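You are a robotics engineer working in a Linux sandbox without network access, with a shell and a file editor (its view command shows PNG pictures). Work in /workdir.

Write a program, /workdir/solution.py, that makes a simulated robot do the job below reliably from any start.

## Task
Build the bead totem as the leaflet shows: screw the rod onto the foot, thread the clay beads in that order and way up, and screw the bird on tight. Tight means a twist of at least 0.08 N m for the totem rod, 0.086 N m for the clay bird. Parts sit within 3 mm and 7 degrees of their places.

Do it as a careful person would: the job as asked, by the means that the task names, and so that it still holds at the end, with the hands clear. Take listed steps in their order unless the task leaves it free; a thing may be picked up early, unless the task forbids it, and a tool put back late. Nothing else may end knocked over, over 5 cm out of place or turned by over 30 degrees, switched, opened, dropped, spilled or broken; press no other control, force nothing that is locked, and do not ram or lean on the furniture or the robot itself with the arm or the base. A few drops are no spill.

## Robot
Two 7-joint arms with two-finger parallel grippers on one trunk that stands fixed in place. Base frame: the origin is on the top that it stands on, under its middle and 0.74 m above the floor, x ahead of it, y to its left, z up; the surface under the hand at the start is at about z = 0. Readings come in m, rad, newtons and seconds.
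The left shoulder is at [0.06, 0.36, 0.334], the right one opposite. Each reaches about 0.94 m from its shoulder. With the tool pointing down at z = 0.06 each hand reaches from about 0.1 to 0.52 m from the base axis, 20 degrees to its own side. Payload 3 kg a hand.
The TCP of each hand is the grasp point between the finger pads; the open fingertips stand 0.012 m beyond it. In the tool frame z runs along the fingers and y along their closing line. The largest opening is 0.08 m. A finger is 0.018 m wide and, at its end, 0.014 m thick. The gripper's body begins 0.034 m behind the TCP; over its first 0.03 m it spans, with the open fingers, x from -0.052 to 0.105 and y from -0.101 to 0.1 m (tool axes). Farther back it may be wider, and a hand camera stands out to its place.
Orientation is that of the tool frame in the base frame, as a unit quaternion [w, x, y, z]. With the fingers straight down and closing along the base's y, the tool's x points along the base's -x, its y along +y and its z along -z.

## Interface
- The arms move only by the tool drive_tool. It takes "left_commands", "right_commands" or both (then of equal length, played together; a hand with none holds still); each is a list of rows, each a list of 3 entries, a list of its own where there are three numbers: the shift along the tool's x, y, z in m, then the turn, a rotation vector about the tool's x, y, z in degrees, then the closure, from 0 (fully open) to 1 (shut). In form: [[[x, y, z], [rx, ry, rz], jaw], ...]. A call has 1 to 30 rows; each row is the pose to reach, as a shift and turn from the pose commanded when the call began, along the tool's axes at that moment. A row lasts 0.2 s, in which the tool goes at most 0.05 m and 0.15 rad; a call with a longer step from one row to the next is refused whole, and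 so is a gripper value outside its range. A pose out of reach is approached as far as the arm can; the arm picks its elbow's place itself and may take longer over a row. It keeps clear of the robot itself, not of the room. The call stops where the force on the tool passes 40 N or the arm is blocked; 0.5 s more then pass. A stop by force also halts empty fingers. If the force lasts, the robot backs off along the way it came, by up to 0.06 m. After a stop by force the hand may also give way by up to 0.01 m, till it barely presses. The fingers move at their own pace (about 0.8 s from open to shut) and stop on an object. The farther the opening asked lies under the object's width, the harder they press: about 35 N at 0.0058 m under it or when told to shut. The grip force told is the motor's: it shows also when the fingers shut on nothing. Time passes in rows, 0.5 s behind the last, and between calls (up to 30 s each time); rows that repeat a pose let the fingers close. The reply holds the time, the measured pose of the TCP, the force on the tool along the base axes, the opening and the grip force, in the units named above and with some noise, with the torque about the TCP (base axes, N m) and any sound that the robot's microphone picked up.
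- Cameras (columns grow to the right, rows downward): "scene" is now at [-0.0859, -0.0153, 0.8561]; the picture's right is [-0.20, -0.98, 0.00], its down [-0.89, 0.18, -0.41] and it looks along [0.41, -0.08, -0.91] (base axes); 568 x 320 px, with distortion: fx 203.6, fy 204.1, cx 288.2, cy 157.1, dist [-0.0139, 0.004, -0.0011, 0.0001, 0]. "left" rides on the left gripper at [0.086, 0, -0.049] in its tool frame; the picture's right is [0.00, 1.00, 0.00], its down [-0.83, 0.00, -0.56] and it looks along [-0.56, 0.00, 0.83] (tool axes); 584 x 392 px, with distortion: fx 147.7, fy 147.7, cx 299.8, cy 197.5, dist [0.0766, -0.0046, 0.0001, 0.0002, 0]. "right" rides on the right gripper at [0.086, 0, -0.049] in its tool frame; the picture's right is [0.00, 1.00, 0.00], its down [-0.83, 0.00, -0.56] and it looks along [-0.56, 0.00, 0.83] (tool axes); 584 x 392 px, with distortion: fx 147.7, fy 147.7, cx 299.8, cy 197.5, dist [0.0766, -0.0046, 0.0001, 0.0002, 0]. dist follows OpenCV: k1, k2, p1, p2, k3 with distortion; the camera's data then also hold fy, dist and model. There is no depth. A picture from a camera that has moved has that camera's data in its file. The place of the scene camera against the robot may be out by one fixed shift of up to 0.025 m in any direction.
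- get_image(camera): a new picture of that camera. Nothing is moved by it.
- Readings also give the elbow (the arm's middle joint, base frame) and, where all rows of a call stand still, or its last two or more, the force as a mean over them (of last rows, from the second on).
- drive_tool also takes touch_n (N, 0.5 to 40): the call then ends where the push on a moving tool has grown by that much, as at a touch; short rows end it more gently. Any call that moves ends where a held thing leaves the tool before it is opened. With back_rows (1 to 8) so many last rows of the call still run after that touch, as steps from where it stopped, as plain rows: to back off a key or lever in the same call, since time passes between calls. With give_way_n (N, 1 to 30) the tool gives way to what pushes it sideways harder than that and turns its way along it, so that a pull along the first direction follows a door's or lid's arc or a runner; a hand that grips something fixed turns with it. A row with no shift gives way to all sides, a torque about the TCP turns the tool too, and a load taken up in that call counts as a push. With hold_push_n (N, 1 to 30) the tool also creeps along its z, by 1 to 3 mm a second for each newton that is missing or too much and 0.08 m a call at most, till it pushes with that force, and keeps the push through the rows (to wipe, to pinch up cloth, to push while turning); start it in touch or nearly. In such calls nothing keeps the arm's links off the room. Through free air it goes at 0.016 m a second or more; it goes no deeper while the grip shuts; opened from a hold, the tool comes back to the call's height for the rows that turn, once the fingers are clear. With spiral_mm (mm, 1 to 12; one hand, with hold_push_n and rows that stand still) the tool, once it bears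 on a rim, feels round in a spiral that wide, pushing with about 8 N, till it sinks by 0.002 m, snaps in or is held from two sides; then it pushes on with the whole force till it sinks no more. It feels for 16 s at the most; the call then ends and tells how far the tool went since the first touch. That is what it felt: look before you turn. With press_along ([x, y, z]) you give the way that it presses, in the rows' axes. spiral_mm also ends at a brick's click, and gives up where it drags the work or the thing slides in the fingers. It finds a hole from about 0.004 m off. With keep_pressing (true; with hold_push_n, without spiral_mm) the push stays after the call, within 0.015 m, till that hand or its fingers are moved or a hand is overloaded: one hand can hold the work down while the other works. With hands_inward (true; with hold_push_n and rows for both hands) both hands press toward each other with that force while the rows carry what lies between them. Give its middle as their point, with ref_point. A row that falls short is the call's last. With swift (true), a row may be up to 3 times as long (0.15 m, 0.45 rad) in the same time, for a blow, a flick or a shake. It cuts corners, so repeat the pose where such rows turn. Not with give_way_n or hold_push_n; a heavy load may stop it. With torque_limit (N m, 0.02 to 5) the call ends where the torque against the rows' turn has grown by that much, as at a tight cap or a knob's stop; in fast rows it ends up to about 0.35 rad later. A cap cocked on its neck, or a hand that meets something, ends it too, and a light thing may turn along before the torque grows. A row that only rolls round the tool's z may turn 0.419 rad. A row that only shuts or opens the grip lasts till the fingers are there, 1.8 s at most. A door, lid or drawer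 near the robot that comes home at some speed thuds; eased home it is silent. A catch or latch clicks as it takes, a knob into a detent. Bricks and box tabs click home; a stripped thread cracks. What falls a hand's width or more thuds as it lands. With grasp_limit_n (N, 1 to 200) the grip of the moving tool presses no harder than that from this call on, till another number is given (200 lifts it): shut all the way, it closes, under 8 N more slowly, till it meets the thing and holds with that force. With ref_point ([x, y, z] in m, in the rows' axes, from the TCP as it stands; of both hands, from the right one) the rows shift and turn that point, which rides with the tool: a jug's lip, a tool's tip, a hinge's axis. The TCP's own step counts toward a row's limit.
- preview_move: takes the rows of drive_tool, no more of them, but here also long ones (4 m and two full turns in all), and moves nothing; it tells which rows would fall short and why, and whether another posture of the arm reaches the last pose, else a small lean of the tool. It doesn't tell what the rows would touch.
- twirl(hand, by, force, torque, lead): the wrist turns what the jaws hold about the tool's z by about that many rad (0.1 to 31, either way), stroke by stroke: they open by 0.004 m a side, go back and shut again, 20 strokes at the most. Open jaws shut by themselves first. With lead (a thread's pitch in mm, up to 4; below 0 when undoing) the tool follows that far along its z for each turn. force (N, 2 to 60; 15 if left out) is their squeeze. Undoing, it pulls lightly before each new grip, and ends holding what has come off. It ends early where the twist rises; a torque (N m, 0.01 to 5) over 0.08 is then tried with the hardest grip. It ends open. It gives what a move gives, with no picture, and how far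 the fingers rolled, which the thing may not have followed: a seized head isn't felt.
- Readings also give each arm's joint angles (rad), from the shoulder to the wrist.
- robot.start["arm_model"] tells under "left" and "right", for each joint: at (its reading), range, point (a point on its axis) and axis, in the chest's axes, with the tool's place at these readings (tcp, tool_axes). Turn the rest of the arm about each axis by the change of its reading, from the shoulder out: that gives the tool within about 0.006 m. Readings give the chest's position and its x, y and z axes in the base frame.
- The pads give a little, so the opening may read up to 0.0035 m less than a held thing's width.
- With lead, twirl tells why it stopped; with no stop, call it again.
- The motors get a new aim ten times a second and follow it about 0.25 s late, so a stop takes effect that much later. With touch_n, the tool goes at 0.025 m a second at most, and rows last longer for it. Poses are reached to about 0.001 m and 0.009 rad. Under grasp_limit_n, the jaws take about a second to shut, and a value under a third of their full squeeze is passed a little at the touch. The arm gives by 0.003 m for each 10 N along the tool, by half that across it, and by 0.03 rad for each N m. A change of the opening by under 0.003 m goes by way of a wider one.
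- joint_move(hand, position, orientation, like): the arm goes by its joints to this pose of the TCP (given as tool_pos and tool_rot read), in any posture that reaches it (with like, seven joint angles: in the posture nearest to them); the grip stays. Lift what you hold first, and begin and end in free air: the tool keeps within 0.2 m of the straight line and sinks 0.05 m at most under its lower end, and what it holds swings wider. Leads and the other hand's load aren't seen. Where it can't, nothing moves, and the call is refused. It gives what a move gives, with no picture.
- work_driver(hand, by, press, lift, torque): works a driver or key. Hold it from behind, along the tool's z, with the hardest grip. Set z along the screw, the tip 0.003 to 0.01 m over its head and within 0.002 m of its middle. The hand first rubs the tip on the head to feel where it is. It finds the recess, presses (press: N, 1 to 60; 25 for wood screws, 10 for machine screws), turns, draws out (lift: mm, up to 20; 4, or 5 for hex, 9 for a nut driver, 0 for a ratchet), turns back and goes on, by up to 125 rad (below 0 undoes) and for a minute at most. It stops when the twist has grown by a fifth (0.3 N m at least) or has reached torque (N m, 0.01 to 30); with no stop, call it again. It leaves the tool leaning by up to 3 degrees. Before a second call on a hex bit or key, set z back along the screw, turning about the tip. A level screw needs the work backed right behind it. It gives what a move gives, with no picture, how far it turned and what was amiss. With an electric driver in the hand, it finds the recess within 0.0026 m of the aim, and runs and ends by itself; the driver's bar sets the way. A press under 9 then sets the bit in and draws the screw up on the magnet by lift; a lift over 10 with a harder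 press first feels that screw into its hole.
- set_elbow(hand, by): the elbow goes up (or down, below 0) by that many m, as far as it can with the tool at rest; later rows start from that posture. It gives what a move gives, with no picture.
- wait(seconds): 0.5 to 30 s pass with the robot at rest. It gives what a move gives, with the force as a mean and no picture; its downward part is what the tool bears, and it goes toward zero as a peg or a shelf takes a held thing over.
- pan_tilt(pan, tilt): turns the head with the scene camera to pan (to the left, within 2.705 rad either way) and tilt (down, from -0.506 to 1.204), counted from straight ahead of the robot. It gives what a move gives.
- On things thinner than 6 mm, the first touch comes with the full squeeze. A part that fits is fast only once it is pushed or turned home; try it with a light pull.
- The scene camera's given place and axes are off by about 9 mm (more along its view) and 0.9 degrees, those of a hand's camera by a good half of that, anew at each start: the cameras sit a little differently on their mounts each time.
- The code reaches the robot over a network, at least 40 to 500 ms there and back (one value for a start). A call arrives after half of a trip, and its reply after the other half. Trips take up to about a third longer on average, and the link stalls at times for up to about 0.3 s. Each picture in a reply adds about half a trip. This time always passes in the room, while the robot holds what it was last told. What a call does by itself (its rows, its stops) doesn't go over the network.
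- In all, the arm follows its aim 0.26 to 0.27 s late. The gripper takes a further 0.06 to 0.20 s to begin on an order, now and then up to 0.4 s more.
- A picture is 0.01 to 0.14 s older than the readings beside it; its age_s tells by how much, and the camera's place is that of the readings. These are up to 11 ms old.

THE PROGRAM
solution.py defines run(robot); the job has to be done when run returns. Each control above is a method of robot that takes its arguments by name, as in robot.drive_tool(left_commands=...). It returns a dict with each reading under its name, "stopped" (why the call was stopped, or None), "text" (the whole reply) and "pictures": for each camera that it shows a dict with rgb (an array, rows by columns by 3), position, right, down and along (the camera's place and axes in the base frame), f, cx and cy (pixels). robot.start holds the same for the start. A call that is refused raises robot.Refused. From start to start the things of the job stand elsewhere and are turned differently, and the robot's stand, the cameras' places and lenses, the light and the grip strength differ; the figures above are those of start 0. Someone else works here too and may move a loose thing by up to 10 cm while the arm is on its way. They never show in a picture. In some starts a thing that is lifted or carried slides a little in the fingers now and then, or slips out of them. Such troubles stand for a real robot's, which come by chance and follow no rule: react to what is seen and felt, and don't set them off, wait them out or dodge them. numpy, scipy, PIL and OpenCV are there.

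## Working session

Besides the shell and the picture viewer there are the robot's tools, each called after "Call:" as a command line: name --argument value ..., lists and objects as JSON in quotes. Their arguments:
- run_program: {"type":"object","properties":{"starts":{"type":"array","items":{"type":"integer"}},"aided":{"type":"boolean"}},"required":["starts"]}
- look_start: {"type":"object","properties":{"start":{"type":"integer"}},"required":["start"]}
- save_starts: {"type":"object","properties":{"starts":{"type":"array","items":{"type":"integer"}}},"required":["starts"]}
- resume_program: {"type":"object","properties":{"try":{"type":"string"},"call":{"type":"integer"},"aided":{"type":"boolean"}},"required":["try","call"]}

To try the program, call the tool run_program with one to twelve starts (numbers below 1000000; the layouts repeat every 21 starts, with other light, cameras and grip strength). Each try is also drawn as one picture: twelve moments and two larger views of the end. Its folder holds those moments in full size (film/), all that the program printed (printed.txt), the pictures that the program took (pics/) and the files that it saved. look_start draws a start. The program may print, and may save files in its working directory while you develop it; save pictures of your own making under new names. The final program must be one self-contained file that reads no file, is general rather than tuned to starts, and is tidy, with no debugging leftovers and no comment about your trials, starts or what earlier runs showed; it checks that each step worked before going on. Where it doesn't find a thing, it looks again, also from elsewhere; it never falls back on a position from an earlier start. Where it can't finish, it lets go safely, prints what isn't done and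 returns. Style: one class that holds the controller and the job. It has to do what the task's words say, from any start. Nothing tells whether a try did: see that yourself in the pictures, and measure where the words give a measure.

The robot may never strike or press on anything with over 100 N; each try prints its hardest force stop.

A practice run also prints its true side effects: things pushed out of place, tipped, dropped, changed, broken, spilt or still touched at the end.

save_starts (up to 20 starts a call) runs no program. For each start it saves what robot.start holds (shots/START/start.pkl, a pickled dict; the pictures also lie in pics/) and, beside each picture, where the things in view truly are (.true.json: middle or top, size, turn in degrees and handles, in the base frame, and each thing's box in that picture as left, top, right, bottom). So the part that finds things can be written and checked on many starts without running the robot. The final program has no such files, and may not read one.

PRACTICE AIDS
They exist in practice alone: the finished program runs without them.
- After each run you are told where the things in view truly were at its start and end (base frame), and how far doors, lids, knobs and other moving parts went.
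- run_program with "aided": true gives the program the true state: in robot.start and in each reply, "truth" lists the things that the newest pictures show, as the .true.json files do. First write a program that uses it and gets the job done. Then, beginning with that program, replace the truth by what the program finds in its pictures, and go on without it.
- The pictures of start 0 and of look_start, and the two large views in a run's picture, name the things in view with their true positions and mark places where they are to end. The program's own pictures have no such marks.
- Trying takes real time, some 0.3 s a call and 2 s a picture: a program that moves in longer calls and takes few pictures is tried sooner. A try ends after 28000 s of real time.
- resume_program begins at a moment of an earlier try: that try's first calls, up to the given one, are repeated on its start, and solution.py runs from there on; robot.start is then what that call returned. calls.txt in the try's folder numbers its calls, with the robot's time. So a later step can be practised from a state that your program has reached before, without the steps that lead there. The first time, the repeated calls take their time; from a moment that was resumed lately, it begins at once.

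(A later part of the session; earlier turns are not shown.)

```bash
cd /workdir; cat src/3_plan.py src/4_move.py
```

```text
    # ------------------------------------------------------------------ arm model and planning

    def link_frames(self, hand, joints):
        """The frames of all links for each row of joint angles, and the Jacobians."""
        side = -SIDE[hand]
        signs = np.array([side, 1, side, -1, side, -1, side])
        angles = np.atleast_2d(joints) * signs + [0, 0, 0, 0, 0, np.pi, np.pi]
        pose, frames = self.frame((*self.mount[hand], 0)), []
        for (length, offset, twist), angle in zip(LINKS, angles.T):
            spin = np.tile(np.eye(4), (len(angle), 1, 1))
            spin[:, 0, 0] = spin[:, 1, 1] = np.cos(angle)
            spin[:, 1, 0], spin[:, 0, 1], spin[:, 2, 3] = np.sin(angle), -np.sin(angle), offset
            cos, sin = np.cos(np.radians(twist)), np.sin(np.radians(twist))
            bend = np.array([[1, 0, 0, length], [0, cos, -sin, 0], [0, sin, cos, 0], [0, 0, 0, 1]])
            pose = pose @ bend @ spin
            frames.append(pose)
        frames = np.stack(frames, 1)
        frames[:, 6, :3, 3] += WRIST_TO_TCP * frames[:, 6, :3, 2]
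        axes = frames[:, :, :3, 2] * signs[:, None]
        levers = frames[:, 6:, :3, 3] - frames[:, :, :3, 3]
        return frames, np.concatenate([np.cross(axes, levers), axes], 2).transpose(0, 2, 1)

    def solve(self, hand, joints, goals, rounds=4):
        """Joint angles that reach the goals with the least change, as the arm itself picks them."""
        joints = np.array(joints, float, ndmin=2)
        for _ in range(rounds):
            frames, jacobian = self.link_frames(hand, joints)
            tool = frames[:, 6]
            miss = np.hstack([(goals - tool)[:, :3, 3],
                              self.turn_of(goals[..., :3, :3] @ tool[:, :3, :3].transpose(0, 2, 1))])
            back = jacobian.transpose(0, 2, 1)
            step = (back @ np.linalg.solve(jacobian @ back + 1e-4 * np.eye(6), miss[..., None]))[..., 0]
            joints += step * np.minimum(1, 0.4 / (abs(step).max(1, keepdims=True) + 1e-9))
        return joints, abs(miss).max(1) < 1e-3

    def arm_balls(self, hand, joints, opening):
        """Middles and radii of the balls that cover the arm; the six of the fingers come last."""
        fingers = [(6, 0, side * (500 * opening + y), z, r) for y, z, r in FINGER_BALLS for side in (1, -1)]
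        balls = np.vstack([ARM_BALLS, fingers])
        link = balls[:, 0].astype(int)
        balls[np.arange(len(balls)), 2 + link % 2] *= -SIDE[hand]
        frames = self.link_frames(hand, joints)[0][:, link]
        middles = np.einsum("nbij,bj->nbi", frames[..., :3, :3], balls[:, 1:4] / 1000) + frames[..., :3, 3]
        return middles, balls[:, 4] / 1000

    def columns(self, skip=()):
        """What stands on the table, as upright cylinders (x, y, radius, height)."""
        columns = list(self.clutter)
        things = {name: pose for name, pose in self.places.items() if name not in skip}
        if "totem" not in skip:
            things.update({name: self.seat(name) for name in self.mounted})
        for name, pose in things.items():
            for piece in self.shapes[name]:
                points = self.apply(pose, piece)
                middle = (points.min(0) + points.max(0))[:2] / 2
                columns.append((*middle, np.linalg.norm(points[:, :2] - middle, axis=1).max(), points[:, 2].max()))
        return np.array(columns).reshape(-1, 4)

    def room_distance(self, points, skip=()):
        """The distance from each point to the nearest thing on the table."""
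        nearest = np.ones(points.shape[:-1])
        for x, y, radius, height in self.columns(skip):
            beside = np.hypot(points[..., 0] - x, points[..., 1] - y) - radius
            above = points[..., 2] - height
            nearest = np.minimum(nearest, np.hypot(beside.clip(0), above.clip(0))
                                 + np.maximum(beside, above).clip(None, 0))
        for pose in self.leaflets:
            x, y, z = np.moveaxis(self.apply(np.linalg.inv(pose), points), -1, 0)
            face = (z * LEAFLET_DEPTH - x * LEAFLET_HEIGHT) / np.hypot(LEAFLET_DEPTH, LEAFLET_HEIGHT)
            wedge = np.max([face, x - LEAFLET_DEPTH, z - LEAFLET_HEIGHT], 0).clip(0)
            nearest = np.minimum(nearest, np.hypot(wedge, (abs(y) - LEAFLET_WIDTH / 2).clip(0)) - 0.008)
        return nearest

    def clearance(self, hand, joints, opening, skip=()):
        """For each row of joint angles, the least room left beyond the safety margins."""
        def gaps(middles, radii, others, other_radii):
            squares = ((middles ** 2).sum(-1)[..., None] + (others ** 2).sum(-1)[..., None, :]
                       - 2 * middles @ np.swapaxes(others, -1, -2))
            return (np.sqrt(squares.clip(0)) - radii[:, None] - other_radii).min((1, 2))

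        balls, radii = self.arm_balls(hand, joints, opening)
        link = np.append(ARM_BALLS[:, 0], [7] * 6)
        moving, outer, gripper = link >= 2, link >= 5, link >= 6
        forearm = (link == 4) & (np.append(ARM_BALLS[:, 3], [0] * 6) < 0)
        padded = radii + np.select([link == 7, link == 6], [0.002, 0.003], 0.015)
        other, other_radii = self.arm_balls(OTHER[hand], self.joints(OTHER[hand]), FULL_OPENING)
        room = [(self.room_distance(balls[:, gripper], skip) - padded[gripper]).min(1),
                (self.room_distance(balls[:, moving & ~gripper]) - padded[moving & ~gripper]).min(1),
                (balls[..., 2] - padded)[:, moving & (link < 7)].min(1),
                gaps(balls[:, moving], padded[moving] + 0.004, STAND_BALLS[:, :3] / 1000, STAND_BALLS[:, 3] / 1000),
                gaps(balls[:, moving], radii[moving] + 0.022, other, other_radii),
                gaps(balls[:, outer], radii[outer] + 0.01, balls[:, ~moving], radii[~moving]),
                gaps(balls[:, gripper], radii[gripper], balls[:, forearm], radii[forearm]) * 2]
        if self.held[hand] and "load" not in skip:
            name, grip = self.held[hand]
            corners = self.apply(grip, np.vstack(self.shapes[name])[::7])
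            tools = self.link_frames(hand, joints)[0][:, 6]
            load = corners @ tools[:, :3, :3].transpose(0, 2, 1) + tools[:, None, :3, 3]
            room += [np.minimum(self.room_distance(load, skip), load[..., 2]).min(1) - 0.01,
                     CARRY_CEILING - tools[:, 2, 3],
                     CARRY_RANGE - np.linalg.norm(tools[:, :2, 3] - self.places["foot"][:2, 3], axis=1)]
        return np.min(room, 0)

    def joint_room(self, hand, joints):
        low, high = self.limits[hand]
        return np.minimum(joints - low, high - joints).min(-1)

    def postures(self, hand, goals, count):
        """Several postures for each goal: the index of the goal and the joint angles of each."""
        index = np.repeat(np.arange(len(goals)), count)
        reach = (goals[:, :2, 3] - WRIST_TO_TCP * goals[:, :2, 2] - self.mount[hand])[index]
        swing = np.tile(np.linspace(-1.3, 1.3, count), len(goals))
        seeds = self.random.normal([0, 0.2, 0, 2.2, 0, 1.0, -0.8], [0.1, 0.4, 0.1, 0.2, 1.3, 0.4, 1.5], (len(index), 7))
        seeds[:, 0] += swing - SIDE[hand] * np.arctan2(reach[:, 1], reach[:, 0])
        seeds[:, 2] -= swing
        joints, reached = self.solve(hand, seeds, goals[index], 30)
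        middle = self.limits[hand].mean(0)
        joints = (joints - middle + np.pi) % (2 * np.pi) - np.pi + middle
        usable = reached & (self.joint_room(hand, joints) > 0.025)
        return index[usable], joints[usable]

    def rate_routes(self, hand, routes, opening, skip=(), count=8):
        """The ways in which the arm can follow routes of tool poses, the best first."""
        routes = np.array(routes)
        index, first = self.postures(hand, routes[:, 0], count)
        joints, clear, slack = first, np.ones(len(index)), np.ones(len(index))
        stops = [routes[:, 0]]
        for start, goal in zip(np.swapaxes(routes, 0, 1), np.swapaxes(routes, 0, 1)[1:]):
            step = np.linalg.inv(start) @ goal
            size = max(np.linalg.norm(step[:, :3, 3], axis=1).max() / 0.03,
                       np.linalg.norm(self.turn_of(step), axis=1).max() / 0.2)
            stops += [self.between(start, goal, share) for share in np.linspace(0, 1, int(size) + 2)[1:]]
        for stop in stops:
            if not len(index):
                return []
            before, (joints, reached) = joints, self.solve(hand, joints, stop[index])
            clear = np.minimum(clear, self.clearance(hand, joints, opening, skip))
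            slack = np.min([slack, self.joint_room(hand, joints), joints[:, 3] - 0.67], 0)
            keep = reached & (clear > 0) & (slack > 0.025) & (abs(joints - before).max(1) < 0.55)
            index, first, joints, clear, slack = (values[keep] for values in (index, first, joints, clear, slack))
        costs = 4 * np.exp(-clear / 0.008) + 3 * np.exp(-slack / 0.15) + 0.25 * first[:, 2] ** 2
        return [SimpleNamespace(hand=hand, index=index[k], route=routes[index[k]], first=first[k],
                                last=joints[k], cost=costs[k]) for k in np.argsort(costs)]

    def joint_path(self, hand, goal):
        """Postures that lead to the goal along clear straight lines in joint space, or None."""
        opening, (low, high) = self.opening(hand), self.limits[hand]
        ends = np.array([self.joints(hand), goal])
        at_ends = self.clearance(hand, ends, opening) - 0.004

        def advance(start, aim):
            """The farthest posture toward the aim, and whether it is the aim itself."""
            line = np.linspace(start, aim, int(abs(aim - start).max() / 0.03) + 2)
            needed = (at_ends + 0.02 * abs(line[:, None] - ends).max(2)).min(1).clip(None, 0.015)
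            blocked = np.flatnonzero(self.clearance(hand, line, opening) <= needed)
            return (line[max(blocked[0] - 2, 0)], False) if len(blocked) else (aim, True)

        def nearest(paths, joints):
            return min(paths, key=lambda path: np.linalg.norm(path[-1] - joints))

        def straightened(path):
            reach = next((k for k in range(len(path) - 1, 1, -1) if advance(path[0], path[k])[1]), 1)
            return [path[reach]] + (straightened(path[reach:]) if reach < len(path) - 1 else [])

        if advance(*ends)[1]:
            return [goal]
        trees = [[ends[0]]], [[goal]]
        for attempt in range(1200):
            side = attempt % 2
            if attempt % 4 < 2:
                path = trees[side][self.random.integers(len(trees[side]))]
                tool = self.link_frames(hand, path[-1])[0][0, 6] @ self.frame(turn=self.random.normal(0, 0.25, 3))
                aim = self.solve(hand, path[-1] + self.random.normal(0, 0.15, 7),
                                 self.shifted(tool, self.random.normal(0.06 * UP, 0.06)))[0][0]
            else:
                aim = self.random.normal(self.random.dirichlet((1, 1)) @ ends, self.random.uniform(0.1, 1))
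                path = nearest(trees[side], aim)
            reached = advance(path[-1], aim.clip(low + 0.06, high - 0.06))[0]
            if abs(reached - path[-1]).max() > 0.05:
                facing = nearest(trees[1 - side], reached)
                met, joined = advance(facing[-1], reached)
                if joined:
                    return straightened((path + [reached] + facing[::-1])[::1 - 2 * side])
                trees[side].append(path + [reached])
                if abs(met - facing[-1]).max() > 0.05:
                    trees[1 - side].append(facing + [met])
        return None

    # ------------------------------------------------------------------ moving

    def tool(self, hand):
        w, x, y, z = self.now[hand + "_tool_rot"]
        return self.frame(self.now[hand + "_tool_pos"], Rotation.from_quat([x, y, z, w]).as_rotvec())

    def joints(self, hand):
        return np.array(self.now[hand + "_joint angles"])

    def opening(self, hand):
        return self.now[hand + "_opening"]

    def command(self, control, **arguments):
        """Calls a control of the robot and tells why it stopped, if it did."""
        self.now = getattr(self.robot, control)(**arguments)
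        return self.now["stopped"]

    def row(self, hand, step):
        return [step[:3, 3].tolist(), np.degrees(self.turn_of(step)).tolist(), self.jaw[hand]]

    def move(self, hand, goal, speed=0.15, **options):
        """Moves the tool straight to a pose and lets it come to rest; tells why it stopped, if it did."""
        for _ in range(6):
            step = np.linalg.inv(self.tool(hand)) @ goal
            size = max(np.linalg.norm(step[:3, 3]) / (0.2 * speed),
                       np.linalg.norm(self.turn_of(step)) / min(0.14, 0.05 + speed / 2))
            shares = np.linspace(0, 1, int(size) + 2)[1:]
            rows = [self.row(hand, self.between(np.eye(4), step, share)) for share in shares[:28]]
            stopped = self.command("drive_tool", **{hand + "_commands": rows + rows[-1:] * 2}, **options)
            if stopped or len(shares) <= 28:
                return stopped
        return "the pose is out of reach"

    def settle(self, hand, goal, within=0.0005, speed=0.1):
        """Moves to a pose and takes out what the arm leaves over sideways."""
        for _ in range(4):
            stopped = self.move(hand, goal, speed)
            tool = self.tool(hand)
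            miss = (tool - goal)[:3, 3] * (1, 1, 0.4)
            if stopped or (np.linalg.norm(miss) < within and np.linalg.norm((tool - goal)[:3, 2]) < 0.012):
                break
        return stopped

    def set_jaw(self, hand, opening, force=200.0):
        self.jaw[hand] = float(np.clip(1 - opening / FULL_OPENING, 0, 1))
        self.command("drive_tool", **{hand + "_commands": [self.row(hand, np.eye(4))] * 2}, grasp_limit_n=force)

    def joint_line(self, hand, goal, splits=3):
        """Goes to a posture by the joints, in pieces on which the tool goes nearly straight."""
        start = self.joints(hand)
        poses = self.link_frames(hand, np.linspace(start, goal, 20))[0][:, 6]
        track = poses[:, :3, 3]
        bulge = np.linalg.norm(track - np.linspace(track[0], track[-1], 20), axis=1).max()
        if not splits or (bulge < 0.17 and track[:, 2].min() > track[[0, -1], 2].min() - 0.04):
            x, y, z, w = Rotation.from_matrix(poses[-1, :3, :3]).as_quat().tolist()
            try:
                self.command("joint_move", hand=hand, position=track[-1].tolist(), orientation=[w, x, y, z],
                             like=goal.tolist())
                return abs(self.joints(hand) - goal).max() < 0.2
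            except self.robot.Refused:
                if not splits:
                    return False
        return self.joint_line(hand, (start + goal) / 2, splits - 1) and self.joint_line(hand, goal, splits - 1)

    def travel(self, hand, goal):
        """Takes the arm to a posture round everything known; tells whether it got there."""
        if abs(self.joints(hand) - goal).max() < 0.01:
            return True
        path = self.joint_path(hand, goal)
        return path is not None and all(self.joint_line(hand, joints) for joints in path)

    def enter(self, ways):
        """Travels to the start of the best of these ways that can be reached, and returns that way."""
        ways = sorted(ways, key=lambda way: way.cost + 0.15 * np.linalg.norm(way.first - self.joints(way.hand)))
        return next((way for way in ways[:5] if self.travel(way.hand, way.first)), None)

    def park(self, hand):
        """Takes a hand up and out to its own side, clear of the work and of the other arm."""
        return self.travel(hand, np.array(PARKED))
```

```bash
cd /workdir; cat src/5_see.py src/6_find.py
```

```text
    # ------------------------------------------------------------------ cameras

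    def look(self, hand):
        """A new view from a hand's camera, taken at rest."""
        self.command("wait", seconds=0.5)
        return self.make_view(hand, self.robot.get_image(camera=hand)["pictures"][hand])

    def make_view(self, hand, picture):
        """A picture with its camera, the robot as it stood, and its colours set right by the table's."""
        stated = self.frame(picture["position"])
        stated[:3, :3] = np.column_stack([picture["right"], picture["down"], picture["along"]])
        arms = [self.arm_balls(arm, self.joints(arm), self.opening(arm)) for arm in HANDS]
        balls = np.vstack([STAND_BALLS / 1000] + [np.column_stack([middles[0], radii]) for middles, radii in arms])
        view = SimpleNamespace(
            hand=hand, stated=stated, pose=stated @ self.camera_error[hand], rgb=np.ascontiguousarray(picture["rgb"]),
            focus=np.array([picture["f"], picture.get("fy", picture["f"])]),
            centre=np.array([picture["cx"], picture["cy"]]), lens=np.array(picture.get("dist", np.zeros(5)), float),
            robot=balls[np.linalg.norm(balls[:, :3] - stated[:3, 3], axis=1) > balls[:, 3] + 0.035], masks={})
        table = self.grid((0.1, 0.42), (-0.5, 0.4), 0.01).reshape(-1, 3)
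        wood = self.sample(view.rgb, self.project(view, table[self.visible(view, table)]))
        if len(wood) > 150:
            self.gain[hand] = TABLE_RGB / np.median(wood, 0)
        balanced = (view.rgb * self.gain[hand]).astype(np.float32)
        view.hsv = cv2.cvtColor(balanced, cv2.COLOR_RGB2HSV)
        view.lab = cv2.cvtColor(cv2.GaussianBlur(0.85 * balanced, (0, 0), 0.5), cv2.COLOR_RGB2Lab) * np.float32([0.4, 1, 1])
        return view

    @staticmethod
    def grid(xs, ys, step, z=0.0):
        x, y = np.meshgrid(np.arange(*xs, step), np.arange(*ys, step), indexing="ij")
        return np.dstack([x, y, np.full_like(x, z)])

    @staticmethod
    def project(view, points):
        local = (np.asarray(points) - view.pose[:3, 3]) @ view.pose[:3, :3]
        flat = local[..., :2] / np.maximum(local[..., 2:], 0.36 * np.linalg.norm(local[..., :2], axis=-1, keepdims=True))
        square = (flat ** 2).sum(-1, keepdims=True)
        k1, k2, p1, p2, k3 = view.lens
        bent = flat * (1 + square * (k1 + square * (k2 + square * k3)) + 2 * flat @ [[p2], [p1]]) + square * [p2, p1]
        return bent * view.focus + view.centre

    @staticmethod
    def sample(image, pixels):
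        if not pixels.size:
            return np.zeros(pixels.shape[:-1] + image.shape[2:])
        values = cv2.remap(image, np.float32(pixels).reshape(len(pixels), -1, 2), None, cv2.INTER_CUBIC,
                           borderMode=cv2.BORDER_REPLICATE)
        return values.reshape(pixels.shape[:-1] + image.shape[2:])

    @staticmethod
    def mask(view, colour):
        """Where the view shows this colour."""
        if colour not in view.masks:
            (first, last), (palest, purest), (darkest, brightest) = COLOURS[colour]
            hue, purity, light = np.moveaxis(view.hsv, -1, 0)
            view.masks[colour] = np.float32(((hue - first) % 360 <= last - first) & (purity >= palest)
                                            & (purity <= purest) & (light >= darkest) & (light <= brightest))
        return view.masks[colour]

    def visible(self, view, points, things=()):
        """Which points lie in the picture, hidden neither by the robot, a leaflet nor these (name, pose) pairs."""
        pixels, eye = self.project(view, points), view.pose[:3, 3]
        seen = ((pixels > 3) & (pixels < np.array(view.rgb.shape[1::-1]) - 4)).all(1)
        balls = np.vstack([view.robot] + [(*self.middle(name, pose), self.radius(name)) for name, pose in things])
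        rays, toward = points - eye, balls[:, :3] - eye
        lengths = (rays ** 2).sum(1, keepdims=True)
        along = rays @ toward.T
        share = (along / lengths).clip(0, 1)
        seen &= ((toward ** 2).sum(1) - 2 * share * along + share ** 2 * lengths > balls[:, 3] ** 2).all(1)
        for pose in self.leaflets:
            start, steps = self.apply(np.linalg.inv(pose), eye), rays @ pose[:3, :3]
            normal = np.array([-LEAFLET_HEIGHT, 0, LEAFLET_DEPTH])
            share = -(start @ normal) / (steps @ normal + 1e-12)
            _, y, z = (start + share[:, None] * steps).T
            seen &= (share < 0) | (share > 1.02) | (abs(y) > LEAFLET_WIDTH / 2 + 0.01) | (z > LEAFLET_HEIGHT + 0.01)
        return seen

    def calibrate(self, hand, views):
        """Finds how the camera sits on its mount: the rays to a spot seen in two views have to meet."""
        finder, spots = cv2.SIFT_create(contrastThreshold=0.015, enable_precise_upscale=True), []
        for view in views:
            keys, marks = finder.detectAndCompute(cv2.cvtColor(view.rgb, cv2.COLOR_RGB2GRAY), None)
            flat = (np.array([key.pt for key in keys]) - view.centre) / view.focus
            flat = cv2.undistortPointsIter(flat[:, None], np.eye(3), view.lens, None, None, (3, 60, 1e-8))[:, 0]
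            rays = np.column_stack([flat, np.ones(len(flat))])
            spots.append((rays / np.linalg.norm(rays, axis=1, keepdims=True), np.sqrt(marks / marks.sum(1, keepdims=True))))
        pairs = [((i, j), (spots[i][0][best.queryIdx], spots[j][0][best.trainIdx]))
                 for i in range(len(views)) for j in range(i)
                 for best, second in cv2.BFMatcher().knnMatch(spots[i][1], spots[j][1], k=2)
                 if best.distance < 0.8 * second.distance]
        self.require(len(pairs) > 60, f"the {hand} camera's pictures have too little in common")
        index, rays = (np.array(column) for column in zip(*pairs))
        stated = np.array([view.stated for view in views])

        def misses(error, chosen):
            poses = (stated @ self.frame(error[:3], error[3:]))[index[chosen]]
            one, two = np.einsum("nvij,nvj->vni", poses[..., :3, :3], rays[chosen])
            base = poses[:, 0, :3, 3] - poses[:, 1, :3, 3]
            scale = np.sqrt((np.cross(one, base) ** 2 + np.cross(two, base) ** 2).sum(1))
            return views[0].focus[0] * (np.cross(one, two) * base).sum(1) / scale

        error = np.zeros(6)
        for gate, noise in ((6, 1), (1.5, 0.2), (0.8, 0.12)):
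            chosen = abs(misses(error, slice(None))) < gate
            error = least_squares(misses, error, args=(chosen,), loss="cauchy", f_scale=noise, x_scale="jac").x
        self.camera_error[hand] = self.frame(error[:3], error[3:])
        for view in views:
            view.pose = view.stated @ self.camera_error[hand]

    # ------------------------------------------------------------------ matching shapes to views

    def hulls(self, view, name, pose):
        """For each piece of a thing, the corners on its outline and their pixels."""
        for piece in self.shapes[name]:
            pixels = self.project(view, self.apply(pose, piece))
            order = cv2.convexHull(np.float32(pixels), returnPoints=False)[:, 0]
            yield piece[order], pixels[order]

    def outline(self, view, name, pose):
        """Points along the outline of a thing, in its own frame, and the outward directions in the picture."""
        hulls, points, normals = list(self.hulls(view, name, pose)), [], []
        sides = [np.roll(pixels, -1, 0) - pixels for _, pixels in hulls]
        outward = [side[:, ::-1] * (1, -1) / (np.linalg.norm(side, axis=1, keepdims=True) + 1e-9) for side in sides]
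        for k, (corners, _) in enumerate(hulls):
            run = np.append(0, np.cumsum(np.linalg.norm(sides[k], axis=1)))
            at = np.interp(np.arange(0, run[-1], max(1.5, run[-1] / 300)), run, np.arange(len(run)))
            side, share = at.astype(int) % len(corners), at[:, None] % 1
            along = corners[side] * (1 - share) + np.roll(corners, -1, 0)[side] * share
            pixels, outside = self.project(view, self.apply(pose, along)), np.ones(len(at), bool)
            for other, (_, rim) in enumerate(hulls):
                if other != k:
                    outside &= (pixels @ outward[other].T - (rim * outward[other]).sum(1)).max(1) > 0.3
            points.append(along[outside])
            normals.append(outward[k][side[outside]])
        return np.vstack(points), np.vstack(normals)

    def edges(self, view, name, pose, reach, things=()):
        """The visible outline with the sharpest change of colour within reach (pixels) of each point."""
        points, normals = self.outline(view, name, pose)
        seen = self.visible(view, self.apply(pose, points), things)
        points, normals = points[seen], normals[seen]
        pixels, steps = self.project(view, self.apply(pose, points)), np.arange(-reach - 0.5, reach + 0.51, 0.25)
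        across = self.sample(view.lab, pixels[:, None] + steps[:, None] * normals[:, None])
        change = np.linalg.norm(across[:, 4:] - across[:, :-4], axis=2)
        peak = change.argmax(1)
        weights = (peak > 0) * (peak < change.shape[1] - 1) * (change.max(1) / 5).clip(0, 1)
        return points, normals, pixels + steps[peak + 2, None] * normals, weights

    def overlap(self, views, name, pose, colour=None):
        """How well a thing in this pose covers the patch of its colour, from 0 to 1; the bare rod goes by its edges."""
        if name == "rod":
            return np.mean([self.edges(view, name, pose, 1.25)[3].mean() for view in views])
        shares = []
        for view in views:
            rims = [pixels for _, pixels in self.hulls(view, name, pose)]
            low, high = np.vstack(rims).min(0), np.vstack(rims).max(0)
            margin = 2 + 0.25 * (high - low).max()
            (left, top), (right, bottom) = (low - margin).clip(0).astype(int), (high + margin).clip(0).astype(int) + 1
            patch = self.mask(view, colour or name)[top:bottom, left:right]
            drawn = np.zeros((3 * patch.shape[0] + 1, 3 * patch.shape[1] + 1), np.uint8)
            for rim in rims:
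                cv2.fillConvexPoly(drawn, np.int32(16 * (3 * (rim - (left, top)) + 1)), 1, shift=4)
            drawn = drawn[:-1, :-1].reshape(patch.shape[0], 3, patch.shape[1], 3).mean((1, 3))
            shares.append(np.minimum(drawn, patch).sum() / (np.maximum(drawn, patch).sum() + 1))
        return np.mean(shares)

    def varied(self, pose, axes, change):
        """The pose shifted and turned by six numbers that count in the given frame."""
        return axes @ self.frame(change[:3], change[3:]) @ np.linalg.inv(axes) @ pose

    def climb(self, views, name, pose, axes, spread, colour=None):
        """Steps a pose, by shares of the spread, to where it covers its colour best."""
        best = self.overlap(views, name, pose, colour)
        for size in (1, 0.5, 0.25):
            for _ in range(6):
                tries = [self.varied(pose, axes, sign * size * step)
                         for step in np.diag(spread) if step.any() for sign in (1, -1)]
                scores = [self.overlap(views, name, tried, colour) for tried in tries]
                if max(scores) < best + 0.003:
                    break
                best, pose = max(scores), tries[np.argmax(scores)]
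        return pose

    def fit(self, views, name, pose, axes, spread, things=(), reaches=(2.5, 1.5)):
        """Lays the outline of a thing on the edges in the views. The spread tells how far off the pose may be."""
        spread, change = np.array(spread), np.zeros(6)
        for reach in reaches:
            found = [self.edges(view, name, self.varied(pose, axes, change * spread), reach, things) for view in views]

            def misses(trial, found=found):
                moved = self.varied(pose, axes, trial * spread)
                off = np.concatenate([((self.project(view, self.apply(moved, points)) - pixels) * normals).sum(1) * weights
                                      for view, (points, normals, pixels, weights) in zip(views, found)])
                return np.append(0.4 * np.sign(off) * np.sqrt(np.log1p((off / 0.4) ** 2)), trial)

            change = least_squares(misses, change, diff_step=None, ftol=1e-4, max_nfev=15).x
        return self.varied(pose, axes, change * spread)

    # ------------------------------------------------------------------ finding things

    def table_maps(self, views, colours, z):
        """For each colour, the share of the views that show it on each cell of a level at this height."""
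        cells = self.grid(*MAP_AREA, MAP_CELL, z)
        coarse = cells[2::4, 2::4]
        counts, sums = np.zeros(cells.shape[:2], np.float32), dict.fromkeys(colours, 0)
        for view in views:
            rays = coarse - view.pose[:3, 3]
            seen = self.visible(view, coarse.reshape(-1, 3)).reshape(coarse.shape[:2])
            seen = np.float32(seen & (-rays[..., 2] > 0.4 * np.linalg.norm(rays, axis=2)))
            seen, pixels = cv2.resize(seen, counts.shape[::-1], interpolation=cv2.INTER_NEAREST), self.project(view, cells)
            counts += seen
            for colour in colours:
                sums[colour] += seen * self.sample(self.mask(view, colour), pixels)
        return cells * (1, 1, 0), {colour: total / np.maximum(counts, 1.5) for colour, total in sums.items()}

    def blobs(self, cells, shares, radius):
        """The spots round which the map shows a patch of this radius, the clearest first."""
        steps = np.arange(-int(radius / MAP_CELL) - 7, int(radius / MAP_CELL) + 8) * MAP_CELL
        distance = np.hypot(*np.meshgrid(steps, steps))
        inside, ring = distance < radius, abs(distance - radius - 0.011) < 0.005
        score = cv2.filter2D(shares, -1, inside / inside.sum() - ring / ring.sum())
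        if "foot" in self.places:
            score *= self.from_foot(cells) < WORK_RANGE
        peaks = (score == ndimage.maximum_filter(score, 15)) & (score > 0.15)
        return cells[peaks][np.argsort(-score[peaks])]

    def others(self, name):
        """The beads and the bird, as far as they may hide this thing."""
        things = {**self.places, **{part: self.seat(part) for part in self.mounted}}
        things.update({held[0]: self.tool(hand) @ held[1] for hand, held in self.held.items() if held})
        return [(other, pose) for other, pose in things.items() if other not in (name, "foot", "rod")]

    def showing(self, views, name, pose):
        """The nearest views that show nearly all of a thing."""
        corners = self.apply(pose, np.vstack(self.shapes[name])[::5])
        seen = [view for view in views if self.visible(view, corners, self.others(name)).mean() > 0.85]
        return sorted(seen, key=lambda view: np.linalg.norm(view.pose[:3, 3] - pose[:3, 3]))[:6]

    def identify(self, views, name, spot, stances):
        """The score and pose with which a part, resting in one of these stances, matches what lies at a spot."""
        best = 0, None
        for stance in stances:
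            turns = YAW_CHOICES.get(name, (0,)) if abs(stance[2, 2]) > 0.99 else range(0, 360, 2 if name == "rod" else 20)
            poses = [self.frame(spot, np.radians(turn) * UP) @ stance for turn in turns]
            near = self.showing(views, name, self.frame(spot))
            if near:
                pose = max(poses, key=lambda pose: self.overlap(near, name, pose))
                spread = (0.004, 0.004, 0, 0, 0, 0.15 * (len(turns) > 1))
                pose = self.climb(near, name, pose, self.frame(spot), spread)
                pose = self.fit(near, name, pose, self.frame(spot), spread, self.others(name))
                best = max(best, (self.overlap(near, name, pose), pose), key=lambda pair: pair[0])
        return best

    def find_leaflets(self, views):
        """The leaflets stand where paper meets the table along a line of their width."""
        self.leaflets = []
        cells, maps = self.table_maps(views, ("paper", "table"), 0.0)
        steps = np.arange(-104, 105) * MAP_CELL
        x, y = np.meshgrid(steps, steps, indexing="ij")
        yaws, scores = np.radians(np.arange(-20, 21, 2)), []
        for yaw in yaws:
            deep, wide = x * np.cos(yaw) + y * np.sin(yaw), abs(y * np.cos(yaw) - x * np.sin(yaw)) - LEAFLET_WIDTH / 2
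            face, front = (abs(deep - 0.012) < 0.012) & (wide < 0), (abs(deep + 0.012) < 0.012) & (wide < 0)
            ends = (abs(deep - 0.012) < 0.012) & (abs(wide - 0.02) < 0.02)
            scores.append(cv2.filter2D(maps["paper"], -1, (1.0 * face - front - ends) / face.sum())
                          * cv2.filter2D(maps["table"], -1, front / front.sum()))
        scores, found = np.array(scores), []
        while scores.max() > 0.25:
            turn, row, column = np.unravel_index(scores.argmax(), scores.shape)
            pose = self.frame(cells[row, column], yaws[turn] * UP)
            self.dbg = getattr(self, 'dbg', []) + [scores.max()]
            found.append(self.fit(views, "leaflet", pose, pose, (0.01, 0.02, 0, 0, 0, 0.04), reaches=(6, 3)))
            scores[:, abs(cells[..., 1] - pose[1, 3]) < LEAFLET_WIDTH] = 0
        self.dbg += [scores.max()]
        self.leaflets = found

    def find_clutter(self, views):
        """All else that lies on the table is taken to be somewhat taller than it is wide."""
        cells, maps = self.table_maps(views, ("table",), 0.005)
        patches = ndimage.label(ndimage.binary_opening(ndimage.binary_closing(maps["table"] > 0.35), iterations=3))[0]
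        table = patches == np.bincount(patches.ravel())[1:].argmax() + 1
        islands, count = ndimage.label(ndimage.binary_fill_holes(table) & ~table)
        self.clutter, columns = np.zeros((0, 4)), []
        for label in range(1, count + 1):
            points = cells[islands == label]
            points = points[(self.room_distance(points) > 0.012) & (self.from_foot(points) < WORK_RANGE)]
            if len(points) > 25:
                first, second, third, _ = cv2.boxPoints(cv2.minAreaRect(np.float32(1000 * points[:, :2]))) / 1000
                across, along = sorted([second - first, third - second], key=np.linalg.norm)
                width, length = np.linalg.norm(across) + MAP_CELL, np.linalg.norm(along) + MAP_CELL
                for share in np.linspace(-0.5, 0.5, int(1.5 * length / width + 0.3)) * (1 - width / length):
                    columns.append((*((first + third) / 2 + share * along), 0.6 * width, 1.3 * width))
        self.clutter = np.array(columns).reshape(-1, 4)
```

```bash
cd /workdir; cat src/7_skills.py; cat dev/devbase.py dev/e6.py dev/build.sh
```

```text
    # ------------------------------------------------------------------ handling the parts

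    def above_table(self, tool):
        """The tool pose, raised as far as the fingertips need."""
        tips = self.apply(tool, [(x, 0, 0.012) for x in (-0.009, 0.009)])
        return self.shifted(tool, max(0, 0.002 - tips[:, 2].min()) * UP)

    def grip_choices(self, name):
        """Sets of grips as (tool poses, width, whether the part can be mounted so), the best first."""
        width, low, high, count = GRIPS[name]

        def around(leans, spins, level=(low + high) / 2, pad=PAD):
            return [self.places[name] @ self.pointing(level * UP, spin, lean) @ self.frame(-pad)
                    for lean in np.radians(leans) for spin in np.radians(spins)]

        square, oblique = np.arange(count) * 360 / count, np.arange(0, 360, 11.25)
        yield around([0], square), width, True
        for leans in ([15, -15], [30, -25, 42]):
            yield around(leans, square), width, name in BEADS
        if name == "bird":
            yield around([0, 20, 35, 48, 57], oblique[abs(oblique % 180 - 90) > 20], high, 2.3 * PAD), 0.05, False
        else:
            yield around([0, 15, -15, 30, -25, 42], oblique), 2 * self.radius(name), name in PROFILES

    def ways_to_grip(self, name):
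        """The ways of either hand to a part, as upright as there is room for."""
        ways = []
        mounting = {hand: self.mounting_cost(hand, name) for hand in HANDS}
        for rank, (grips, width, final) in enumerate(self.grip_choices(name)):
            routes = [[grip @ self.frame((0, 0, -0.05)), grip] for grip in map(self.above_table, grips)]
            opening = min(FULL_OPENING, width + 0.02)
            for hand in HANDS:
                for way in self.rate_routes(hand, routes, opening, skip=(name,), count=max(10, 400 // len(routes))):
                    way.cost += 1.5 * rank + (mounting[hand] if final else 12 if name == "rod" else 5)
                    way.opening, way.final = opening, final
                    ways.append(way)
            if sum(way.cost < 3 + 1.5 * rank for way in ways) > 4:
                break
        return ways

    def pick(self, name):
        """Picks a part up from the table; tells with which hand and whether it can be mounted so."""
        way = self.enter(self.ways_to_grip(name))
        self.require(way, f"no hand reaches the {name}")
        hand, planned = way.hand, self.places[name]
        self.locate(hand, name)
        near, grip = self.places[name] @ np.linalg.inv(planned) @ way.route
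        self.jaw[hand] = 1 - way.opening / FULL_OPENING
        self.move(hand, self.between(near, grip, 0.2))
        self.require(not self.move(hand, grip, touch_n=5), f"the fingers met something at the {name}")
        self.settle(hand, grip, 0.001)
        self.look(hand, name + "_around")
        self.set_jaw(hand, 0, CARRY_N)
        self.require(self.opening(hand) > 0.003, f"the fingers did not close on the {name}")
        self.held[hand] = name, np.linalg.inv(self.tool(hand)) @ self.places.pop(name)
        if way.final:
            self.held[hand][1][1, 3] = 0
        self.look(hand, name + "_gripped")
        self.move(hand, near, 0.05)
        self.check_grip(hand)
        return hand, way.final

    def ways_to_set_down(self, hand):
        """The ways to stand the held part upright on a free spot where it is easy to grip."""
        spots = np.array([(x, y, 0) for x in np.arange(0.2, 0.47, 0.02) for y in np.arange(-0.45, 0.3, 0.02)])
        from_foot = np.linalg.norm(spots - self.places["foot"][:3, 3], axis=1)
        room = np.min([self.room_distance(spots) - 0.06, from_foot - 0.16, 0.48 - from_foot,
                       *(np.linalg.norm(spots[:, :2] - mount, axis=1) - 0.28 for mount in self.mount.values())], 0)
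        downs = [self.frame(spot, spin * UP) @ np.linalg.inv(self.held[hand][1])
                 for spot in spots[np.argsort(-room)[:16:3]] for spin in np.arange(12) * np.pi / 6]
        return self.rate_routes(hand, [[self.shifted(down, 0.05 * UP), down] for down in downs],
                                FULL_OPENING, skip=("load",))

    def set_down(self, hand):
        name, grip = self.held[hand]
        way = self.enter(self.ways_to_set_down(hand))
        self.require(way, f"there is no room to set the {name} down")
        self.check_grip(hand)
        self.move(hand, self.shifted(way.route[1], 0.008 * UP))
        self.move(hand, self.shifted(way.route[1], -0.003 * UP), 0.008, touch_n=2.5)
        self.places[name] = self.at_height(self.tool(hand) @ grip, 0)
        self.set_jaw(hand, FULL_OPENING)
        self.held[hand] = None
        self.move(hand, way.route[0])

    def ways_to_mount(self, hand):
        """The ways in which a hand can bring what it holds to its seat; a bead as near to it as there is room."""
        name, ways = self.held[hand][0], []
        for rank, gap in enumerate(RELEASE_GAPS):
            routes = [self.threading_route(hand, gap, spin) if name in BEADS else self.screwing_route(hand, spin)
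                      for spin in np.arange(32) * np.pi / 16]
            for way in self.rate_routes(hand, routes, min(FULL_OPENING, GRIPS[name][0] + 0.02),
                                        skip=("totem", "foot", "load"), count=16):
                way.cost += 2.5 * rank + 0.7 * bool(way.index * GRIPS[name][3] % 32 and name in BEADS)
                way.gap = gap
                ways.append(way)
            if any(way.cost < 3.5 + 2.5 * rank for way in ways):
                break
        return ways

    def mounting_cost(self, hand, name):
        """How awkward it would be for this hand to mount a part, gripped from above."""
        self.held[hand] = name, np.linalg.inv(self.pointing((np.mean(GRIPS[name][1:3]) + PAD[2]) * UP, 0))
        costs = [way.cost for way in self.ways_to_mount(hand)]
        self.held[hand] = None
        return min(costs, default=10)

    def carry(self, hand):
        """Carries what the hand holds over the totem."""
        way = self.enter(self.ways_to_mount(hand))
        self.require(way, "the hand finds no way to the totem")
        self.check_grip(hand)
        self.locate_totem(hand)
        return way

    def on_axis(self, hand, z, spin=None):
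        """The tool pose that holds its part upright on the totem's axis with the underside at z."""
        grip = self.held[hand][1]
        spin = self.yaw_of(self.tool(hand) @ grip) if spin is None else spin
        return self.frame((*self.places["foot"][:2, 3], z), spin * UP) @ np.linalg.inv(grip)

    def contact(self, hand):
        """The lowest and highest level of the held part that the pads bear on."""
        name, grip = self.held[hand]
        _, low, high, _ = GRIPS[name]
        level = self.apply(np.linalg.inv(grip), PAD)[2]
        return max(low, level - 0.009), min(high, level + 0.009)

    def threading_route(self, hand, gap, spin=None):
        """Tool poses over the rod, on it, tilted aside, down at the bead's seat and drawn back."""
        name, grip = self.held[hand]
        level = np.mean(self.contact(hand))
        release = max(self.seat(name)[2, 3] + gap, 0.065 - level)
        swivel = max(ROD_TOP - 0.029 - level, release)
        entered = tilted = self.on_axis(hand, swivel, spin)
        if swivel > release:
            swing = LOWERING_TILT - np.arctan2(entered[2, 0], -entered[2, 2])
            tilted = entered @ self.about(self.apply(grip, level * UP), (0, swing, 0))
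        lowered = self.shifted(tilted, (release - swivel) * UP)
        return [self.on_axis(hand, ROD_TOP + 0.04, spin), entered, tilted, lowered, lowered @ self.frame((0, 0, -0.06))]

    def put_over(self, hand, top, depth):
        """Lowers the held part with its hole over the end of the stud or rod at this height, that deep."""
        self.settle(hand, self.on_axis(hand, top + 0.008))
        self.check_grip(hand)
        self.move(hand, self.on_axis(hand, top - 0.008), 0.01, touch_n=3)
        self.log("rests at", (self.tool(hand) @ self.held[hand][1])[:3, 3])
        self.require((self.tool(hand) @ self.held[hand][1])[2, 3] < top - depth, "not over")

    def thread(self, hand):
        """Threads the held bead and guides it down. The bead swivels in a light grip as the hand tilts."""
        name = self.held[hand][0]
        gap = self.carry(hand).gap
        self.put_over(hand, ROD_TOP, 0.002)
        _, entered, tilted, lowered, _ = self.threading_route(hand, gap)
        self.require(not self.move(hand, entered, 0.02, touch_n=10, give_way_n=1), f"the {name} sticks on the rod")
        if tilted is not entered:
            self.set_jaw(hand, 0, PIVOT_N)
            self.move(hand, tilted, 0.06)
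            self.look(hand, name + "_tilted")
            self.move(hand, lowered, touch_n=10, give_way_n=1)
        self.set_jaw(hand, min(FULL_OPENING, GRIPS[name][0] + 0.02))
        self.held[hand] = None
        self.move(hand, self.tool(hand) @ self.frame((0, 0, -0.06)))
        self.mounted.append(name)
        self.set_jaw(hand, FULL_OPENING)
        self.look(hand, name + "_seated")

    def roll(self, hand, angle, step, sink=0.0, **options):
        """Sets the jaws, then rolls the tool round its own axis; tells why it stopped, if it did."""
        turns = np.degrees(np.linspace(0, angle, int(abs(angle) / step) + 2)).tolist()
        rows = [[[0, 0, sink], [0, 0, turn], self.jaw[hand]] for turn in turns + turns[-1:]]
        return self.command("drive_tool", **{hand + "_commands": [self.row(hand, np.eye(4))] + rows}, **options)

    def twist(self, hand, angle, torque, **options):
        """Grips and turns; tells whether the twist reached the torque, and how far the hand turned."""
        before, self.jaw[hand] = self.yaw_of(self.tool(hand)), 1.0
        stopped = self.roll(hand, angle, angle / 12, torque_limit=torque, grasp_limit_n=200, give_way_n=1, **options)
        return "torque" in (stopped or ""), (before - self.yaw_of(self.tool(hand)) + 1) % (2 * np.pi) - 1

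    def screwing_route(self, hand, spin):
        top = STUD_TOP if self.held[hand][0] == "rod" else ROD_TOP
        over, on = self.on_axis(hand, top + 0.04, spin), self.on_axis(hand, top - 0.008, spin)
        return [over, on] + [self.on_axis(hand, top - 0.008, spin - turn) for turn in (-1.2, 0, 1.7, 3.3)]

    def screw(self, hand):
        name = self.held[hand][0]
        top, gap = (STUD_TOP, 0.02) if name == "rod" else (ROD_TOP, FULL_OPENING)
        self.carry(hand)
        self.put_over(hand, top, 0.002)
        home = self.on_axis(hand, top - 0.005)
        for stroke in range(24):
            snug, turned = self.twist(hand, np.pi, SNUG_NM, **({} if stroke else {"hold_push_n": 2}))
            self.jaw[hand] = 1 - gap / FULL_OPENING
            home[2, 3] -= PITCH * turned / (2 * np.pi)
            if snug:
                break
            self.roll(hand, -turned, 0.4, float(self.tool(hand)[2, 3] - home[2, 3]))
            if not stroke:
                self.look(hand, name + "_stroke")
                self.require(self.truth[name]["tilt"] < 8, "fell")
        self.roll(hand, -np.pi * (turned > 2), 0.4)
        self.look(hand, name + "_snug")
        for _ in range(8):
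            reached, turned = self.twist(hand, 0.4, TIGHT_NM[0])
            self.log("   tighten", reached, np.degrees(turned))
            self.set_jaw(hand, GRIPS[name][0] + 0.012)
            if reached and turned < 0.15:
                break
        self.set_jaw(hand, FULL_OPENING)
        self.held[hand] = None
        self.mounted.append(name)
        self.move(hand, self.shifted(self.tool(hand), 0.06 * UP))
        self.look(hand, name + "_seated")

    @staticmethod
    def require(condition, setback):
        if not condition:
            raise RuntimeError(setback)


import pickle, time, traceback
class DevBase(TotemBuilder):
    def __init__(s, robot):
        if 'arm_model' not in robot.start:
            r=[[-2.86234, 2.86234], [-1.72788, 1.72788], [-2.86234, 2.86234], [0.10472, 3.03687], [-2.86234, 2.86234], [-0.57596, 3.12414], [-3.64774, 2.07694]]
            robot.start['arm_model']={h:dict(range=r,point=[[.06,.36*SIDE[h],0]]) for h in HANDS}
        s.f = open('log.txt', 'w'); s.truth = {}; s.ncall = 0; s.seen(robot.start); s.last = {}
        np.set_printoptions(precision=4, suppress=True, linewidth=200)
        super().__init__(robot)
    def log(s, *a): print(*a, file=s.f, flush=True)
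    def seen(s, r):
        for t in r.get('truth') or []:
            n = t['name'].split()[1] if t['name'].startswith(('clay', 'totem')) else t['name'] + (str(int(t['centre'][1] > .25)) if t['name'] == 'leaflet' else str(round(t['centre'][0], 2)))
            s.truth[n] = t
    def changes(s):
        for n, t in s.truth.items():
            v = (t['centre'], t['yaw'], t['tilt'])
            if n in s.last and s.last[n] != v: s.log('        T', n, *v)
            s.last[n] = v
    def command(s, control, **a):
        h = a.get('hand') or ('left' if 'left_commands' in a else 'right' if 'right_commands' in a else getattr(s, 'lh', 'left')); s.lh = h
        try: st = super().command(control, **a)
        except s.robot.Refused as e:
            s.log('  REFUSED', control, h, str(e)[:60], np.round(a.get('like', []), 2)); raise
        s.ncall += 1; r = s.now; s.seen(r)
        ex = {k: v for k, v in r.items() if not k.startswith(('left_', 'right_', 'chest', 'head', 'truth', 'pict', 'text', 'clock', 'stopped in', 'stops so', 'hardest')) and v and 'joints allow' not in k}
        if 'stopped' in ex: ex['stopped'] = ex['stopped'].split(';')[0]
        who = '/'.join(f.name for f in traceback.extract_stack()[-5:-1] if f.name not in ('command', 'joint_line', '<genexpr>', 'run', 'build', '_run_code', '<module>', '_run_module_as_main'))
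        s.log(f'#{s.ncall}', r['clock'], who, h[0], r[h + '_tool_pos'], 'F', r.get(h + '_mean force', r[h + '_force']), 'o', r[h + '_opening'], r[h + '_finger_force'], ex or '', *([r[h + '_joint angles'], np.round(a['like'], 2)] if st and 'like' in a else []))
        s.changes()
        return st
    def raw(s, cam, tag=''):
        r = s.robot.get_image(camera=cam); s.seen(r); s.ncall += 1
        s.save(r['pictures'][cam], cam, tag); s.changes()
        return r['pictures'][cam]
    def save(s, pic, cam, tag):
        pickle.dump(dict(pic=pic, cam=cam, truth=dict(s.truth), r={k: v for k, v in s.now.items() if k not in ('pictures', 'truth')}, state={k: getattr(s, k) for k in ('places', 'held', 'mounted', 'leaflets', 'clutter', 'camera_error', 'jaw')}), open(f'p{s.ncall:03d}_{cam}_{tag}.pkl', 'wb'))
    def true_pose(s, n):
        t = s.truth[n]; return s.frame((*t['centre'][:2], t['foot_top_z'][0]), np.radians(t['yaw']) * UP) @ s.frame((BIRD_OFF if n == 'bird' else 0, 0, 0))
    def true_world(s):
        s.places = {n: s.true_pose(n) for n in s.shapes if n in s.truth and n not in s.mounted}
        s.leaflets = [s.frame((*t['centre'][:2], 0), np.radians(t['yaw'] + 90) * UP) @ s.frame((-.0965, 0, 0)) for n, t in s.truth.items() if n.startswith('leaflet')]
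        s.clutter = np.array([(*t['centre'][:2], max(t['size'][:2]) / 2, t['size'][2]) for n, t in s.truth.items() if n not in s.shapes and not n.startswith('leaflet')]).reshape(-1, 4)
BIRD_OFF = 0.0
class Dev(DevBase):
    def look(s, hand, tag=''): return s.raw(hand, tag)
    def locate(s, hand, name):
        s.look(hand, name + '_above'); p = s.true_pose(name); d = np.linalg.norm((p - s.places[name])[:3, 3]); s.places[name] = p
        s.require(d < .01, name + ' was moved')
    def check_grip(s, hand):
        n = s.held[hand][0]; s.look(hand, n + '_held'); t = s.truth[n]
        s.log('   in hand', s.apply(np.linalg.inv(s.tool(hand)), t['centre']) - s.apply(s.held[hand][1], s.height(n) / 2 * UP), 'tilt', t['tilt'])
        s.require(s.opening(hand) > GRIPS[n][0] - .005, n + ' slipped out')
    def locate_totem(s, hand): s.places['foot'] = s.true_pose('foot')
def run(robot):
    s = Dev(robot)
    for h in HANDS: s.move(h, s.at_height(s.tool(h), .37))
    s.clutter = np.array([[.3, 0, 2, .265]])
    C = s.room_distance
    s.room_distance = lambda p, skip=(): np.where(p[..., 0] > .2, C(p, skip), p[..., 2] - .2)
    s.park('right')
    for h in HANDS:
        m = SIDE[h]
        for x, y, z, az, tilt in [(.40, .40, .33, 180, 15), (.33, .10, .31, 175, -5), (.30, .10, .31, 135, 40), (.33, .16, .31, 80, 0), (.38, .08, .31, 15, 20), (.33, .05, .31, -70, 10)]:
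            w = s.enter(s.rate_routes(h, [[s.pointing([x, m * y, z], m * np.radians(az), np.radians(tilt))]], .08, count=40))
            s.command('wait', seconds=.5); s.raw(h, 'sv')
        s.park(h)
    s.room_distance = C; s.true_world()
    for n in ('rod',) + BEADS + ('bird',):
        for attempt in range(4):
            try:
                h, final = s.pick(n)
                if not final: s.set_down(h); s.park(h); continue
                (s.thread if n in BEADS else s.screw)(h)
                s.park(h); break
            except RuntimeError as e:
                s.log('SETBACK', e); h = s.lh; s.command('wait', seconds=2); s.raw(h, n + '_setback'); s.raw('scene'); print(s.ncall, e, s.truth[n]['centre'], s.truth[n]['tilt'])
                if s.held[h] and s.opening(h) > .005 or s.truth[n]['tilt'] > 5: return
                s.held[h] = None; s.set_jaw(h, .08); s.move(h, s.tool(h) @ s.frame((0, 0, -.04))); s.true_world(); s.park(h)
        else: return
    print('done', s.now['clock'])
#!/bin/sh
cd /workdir
if [ $# -gt 0 ]; then cat src/[0-8]*.py dev/devbase.py "$@" > solution.py; else cat src/[0-9]*.py > solution.py; fi
python3 -c "import solution"
```

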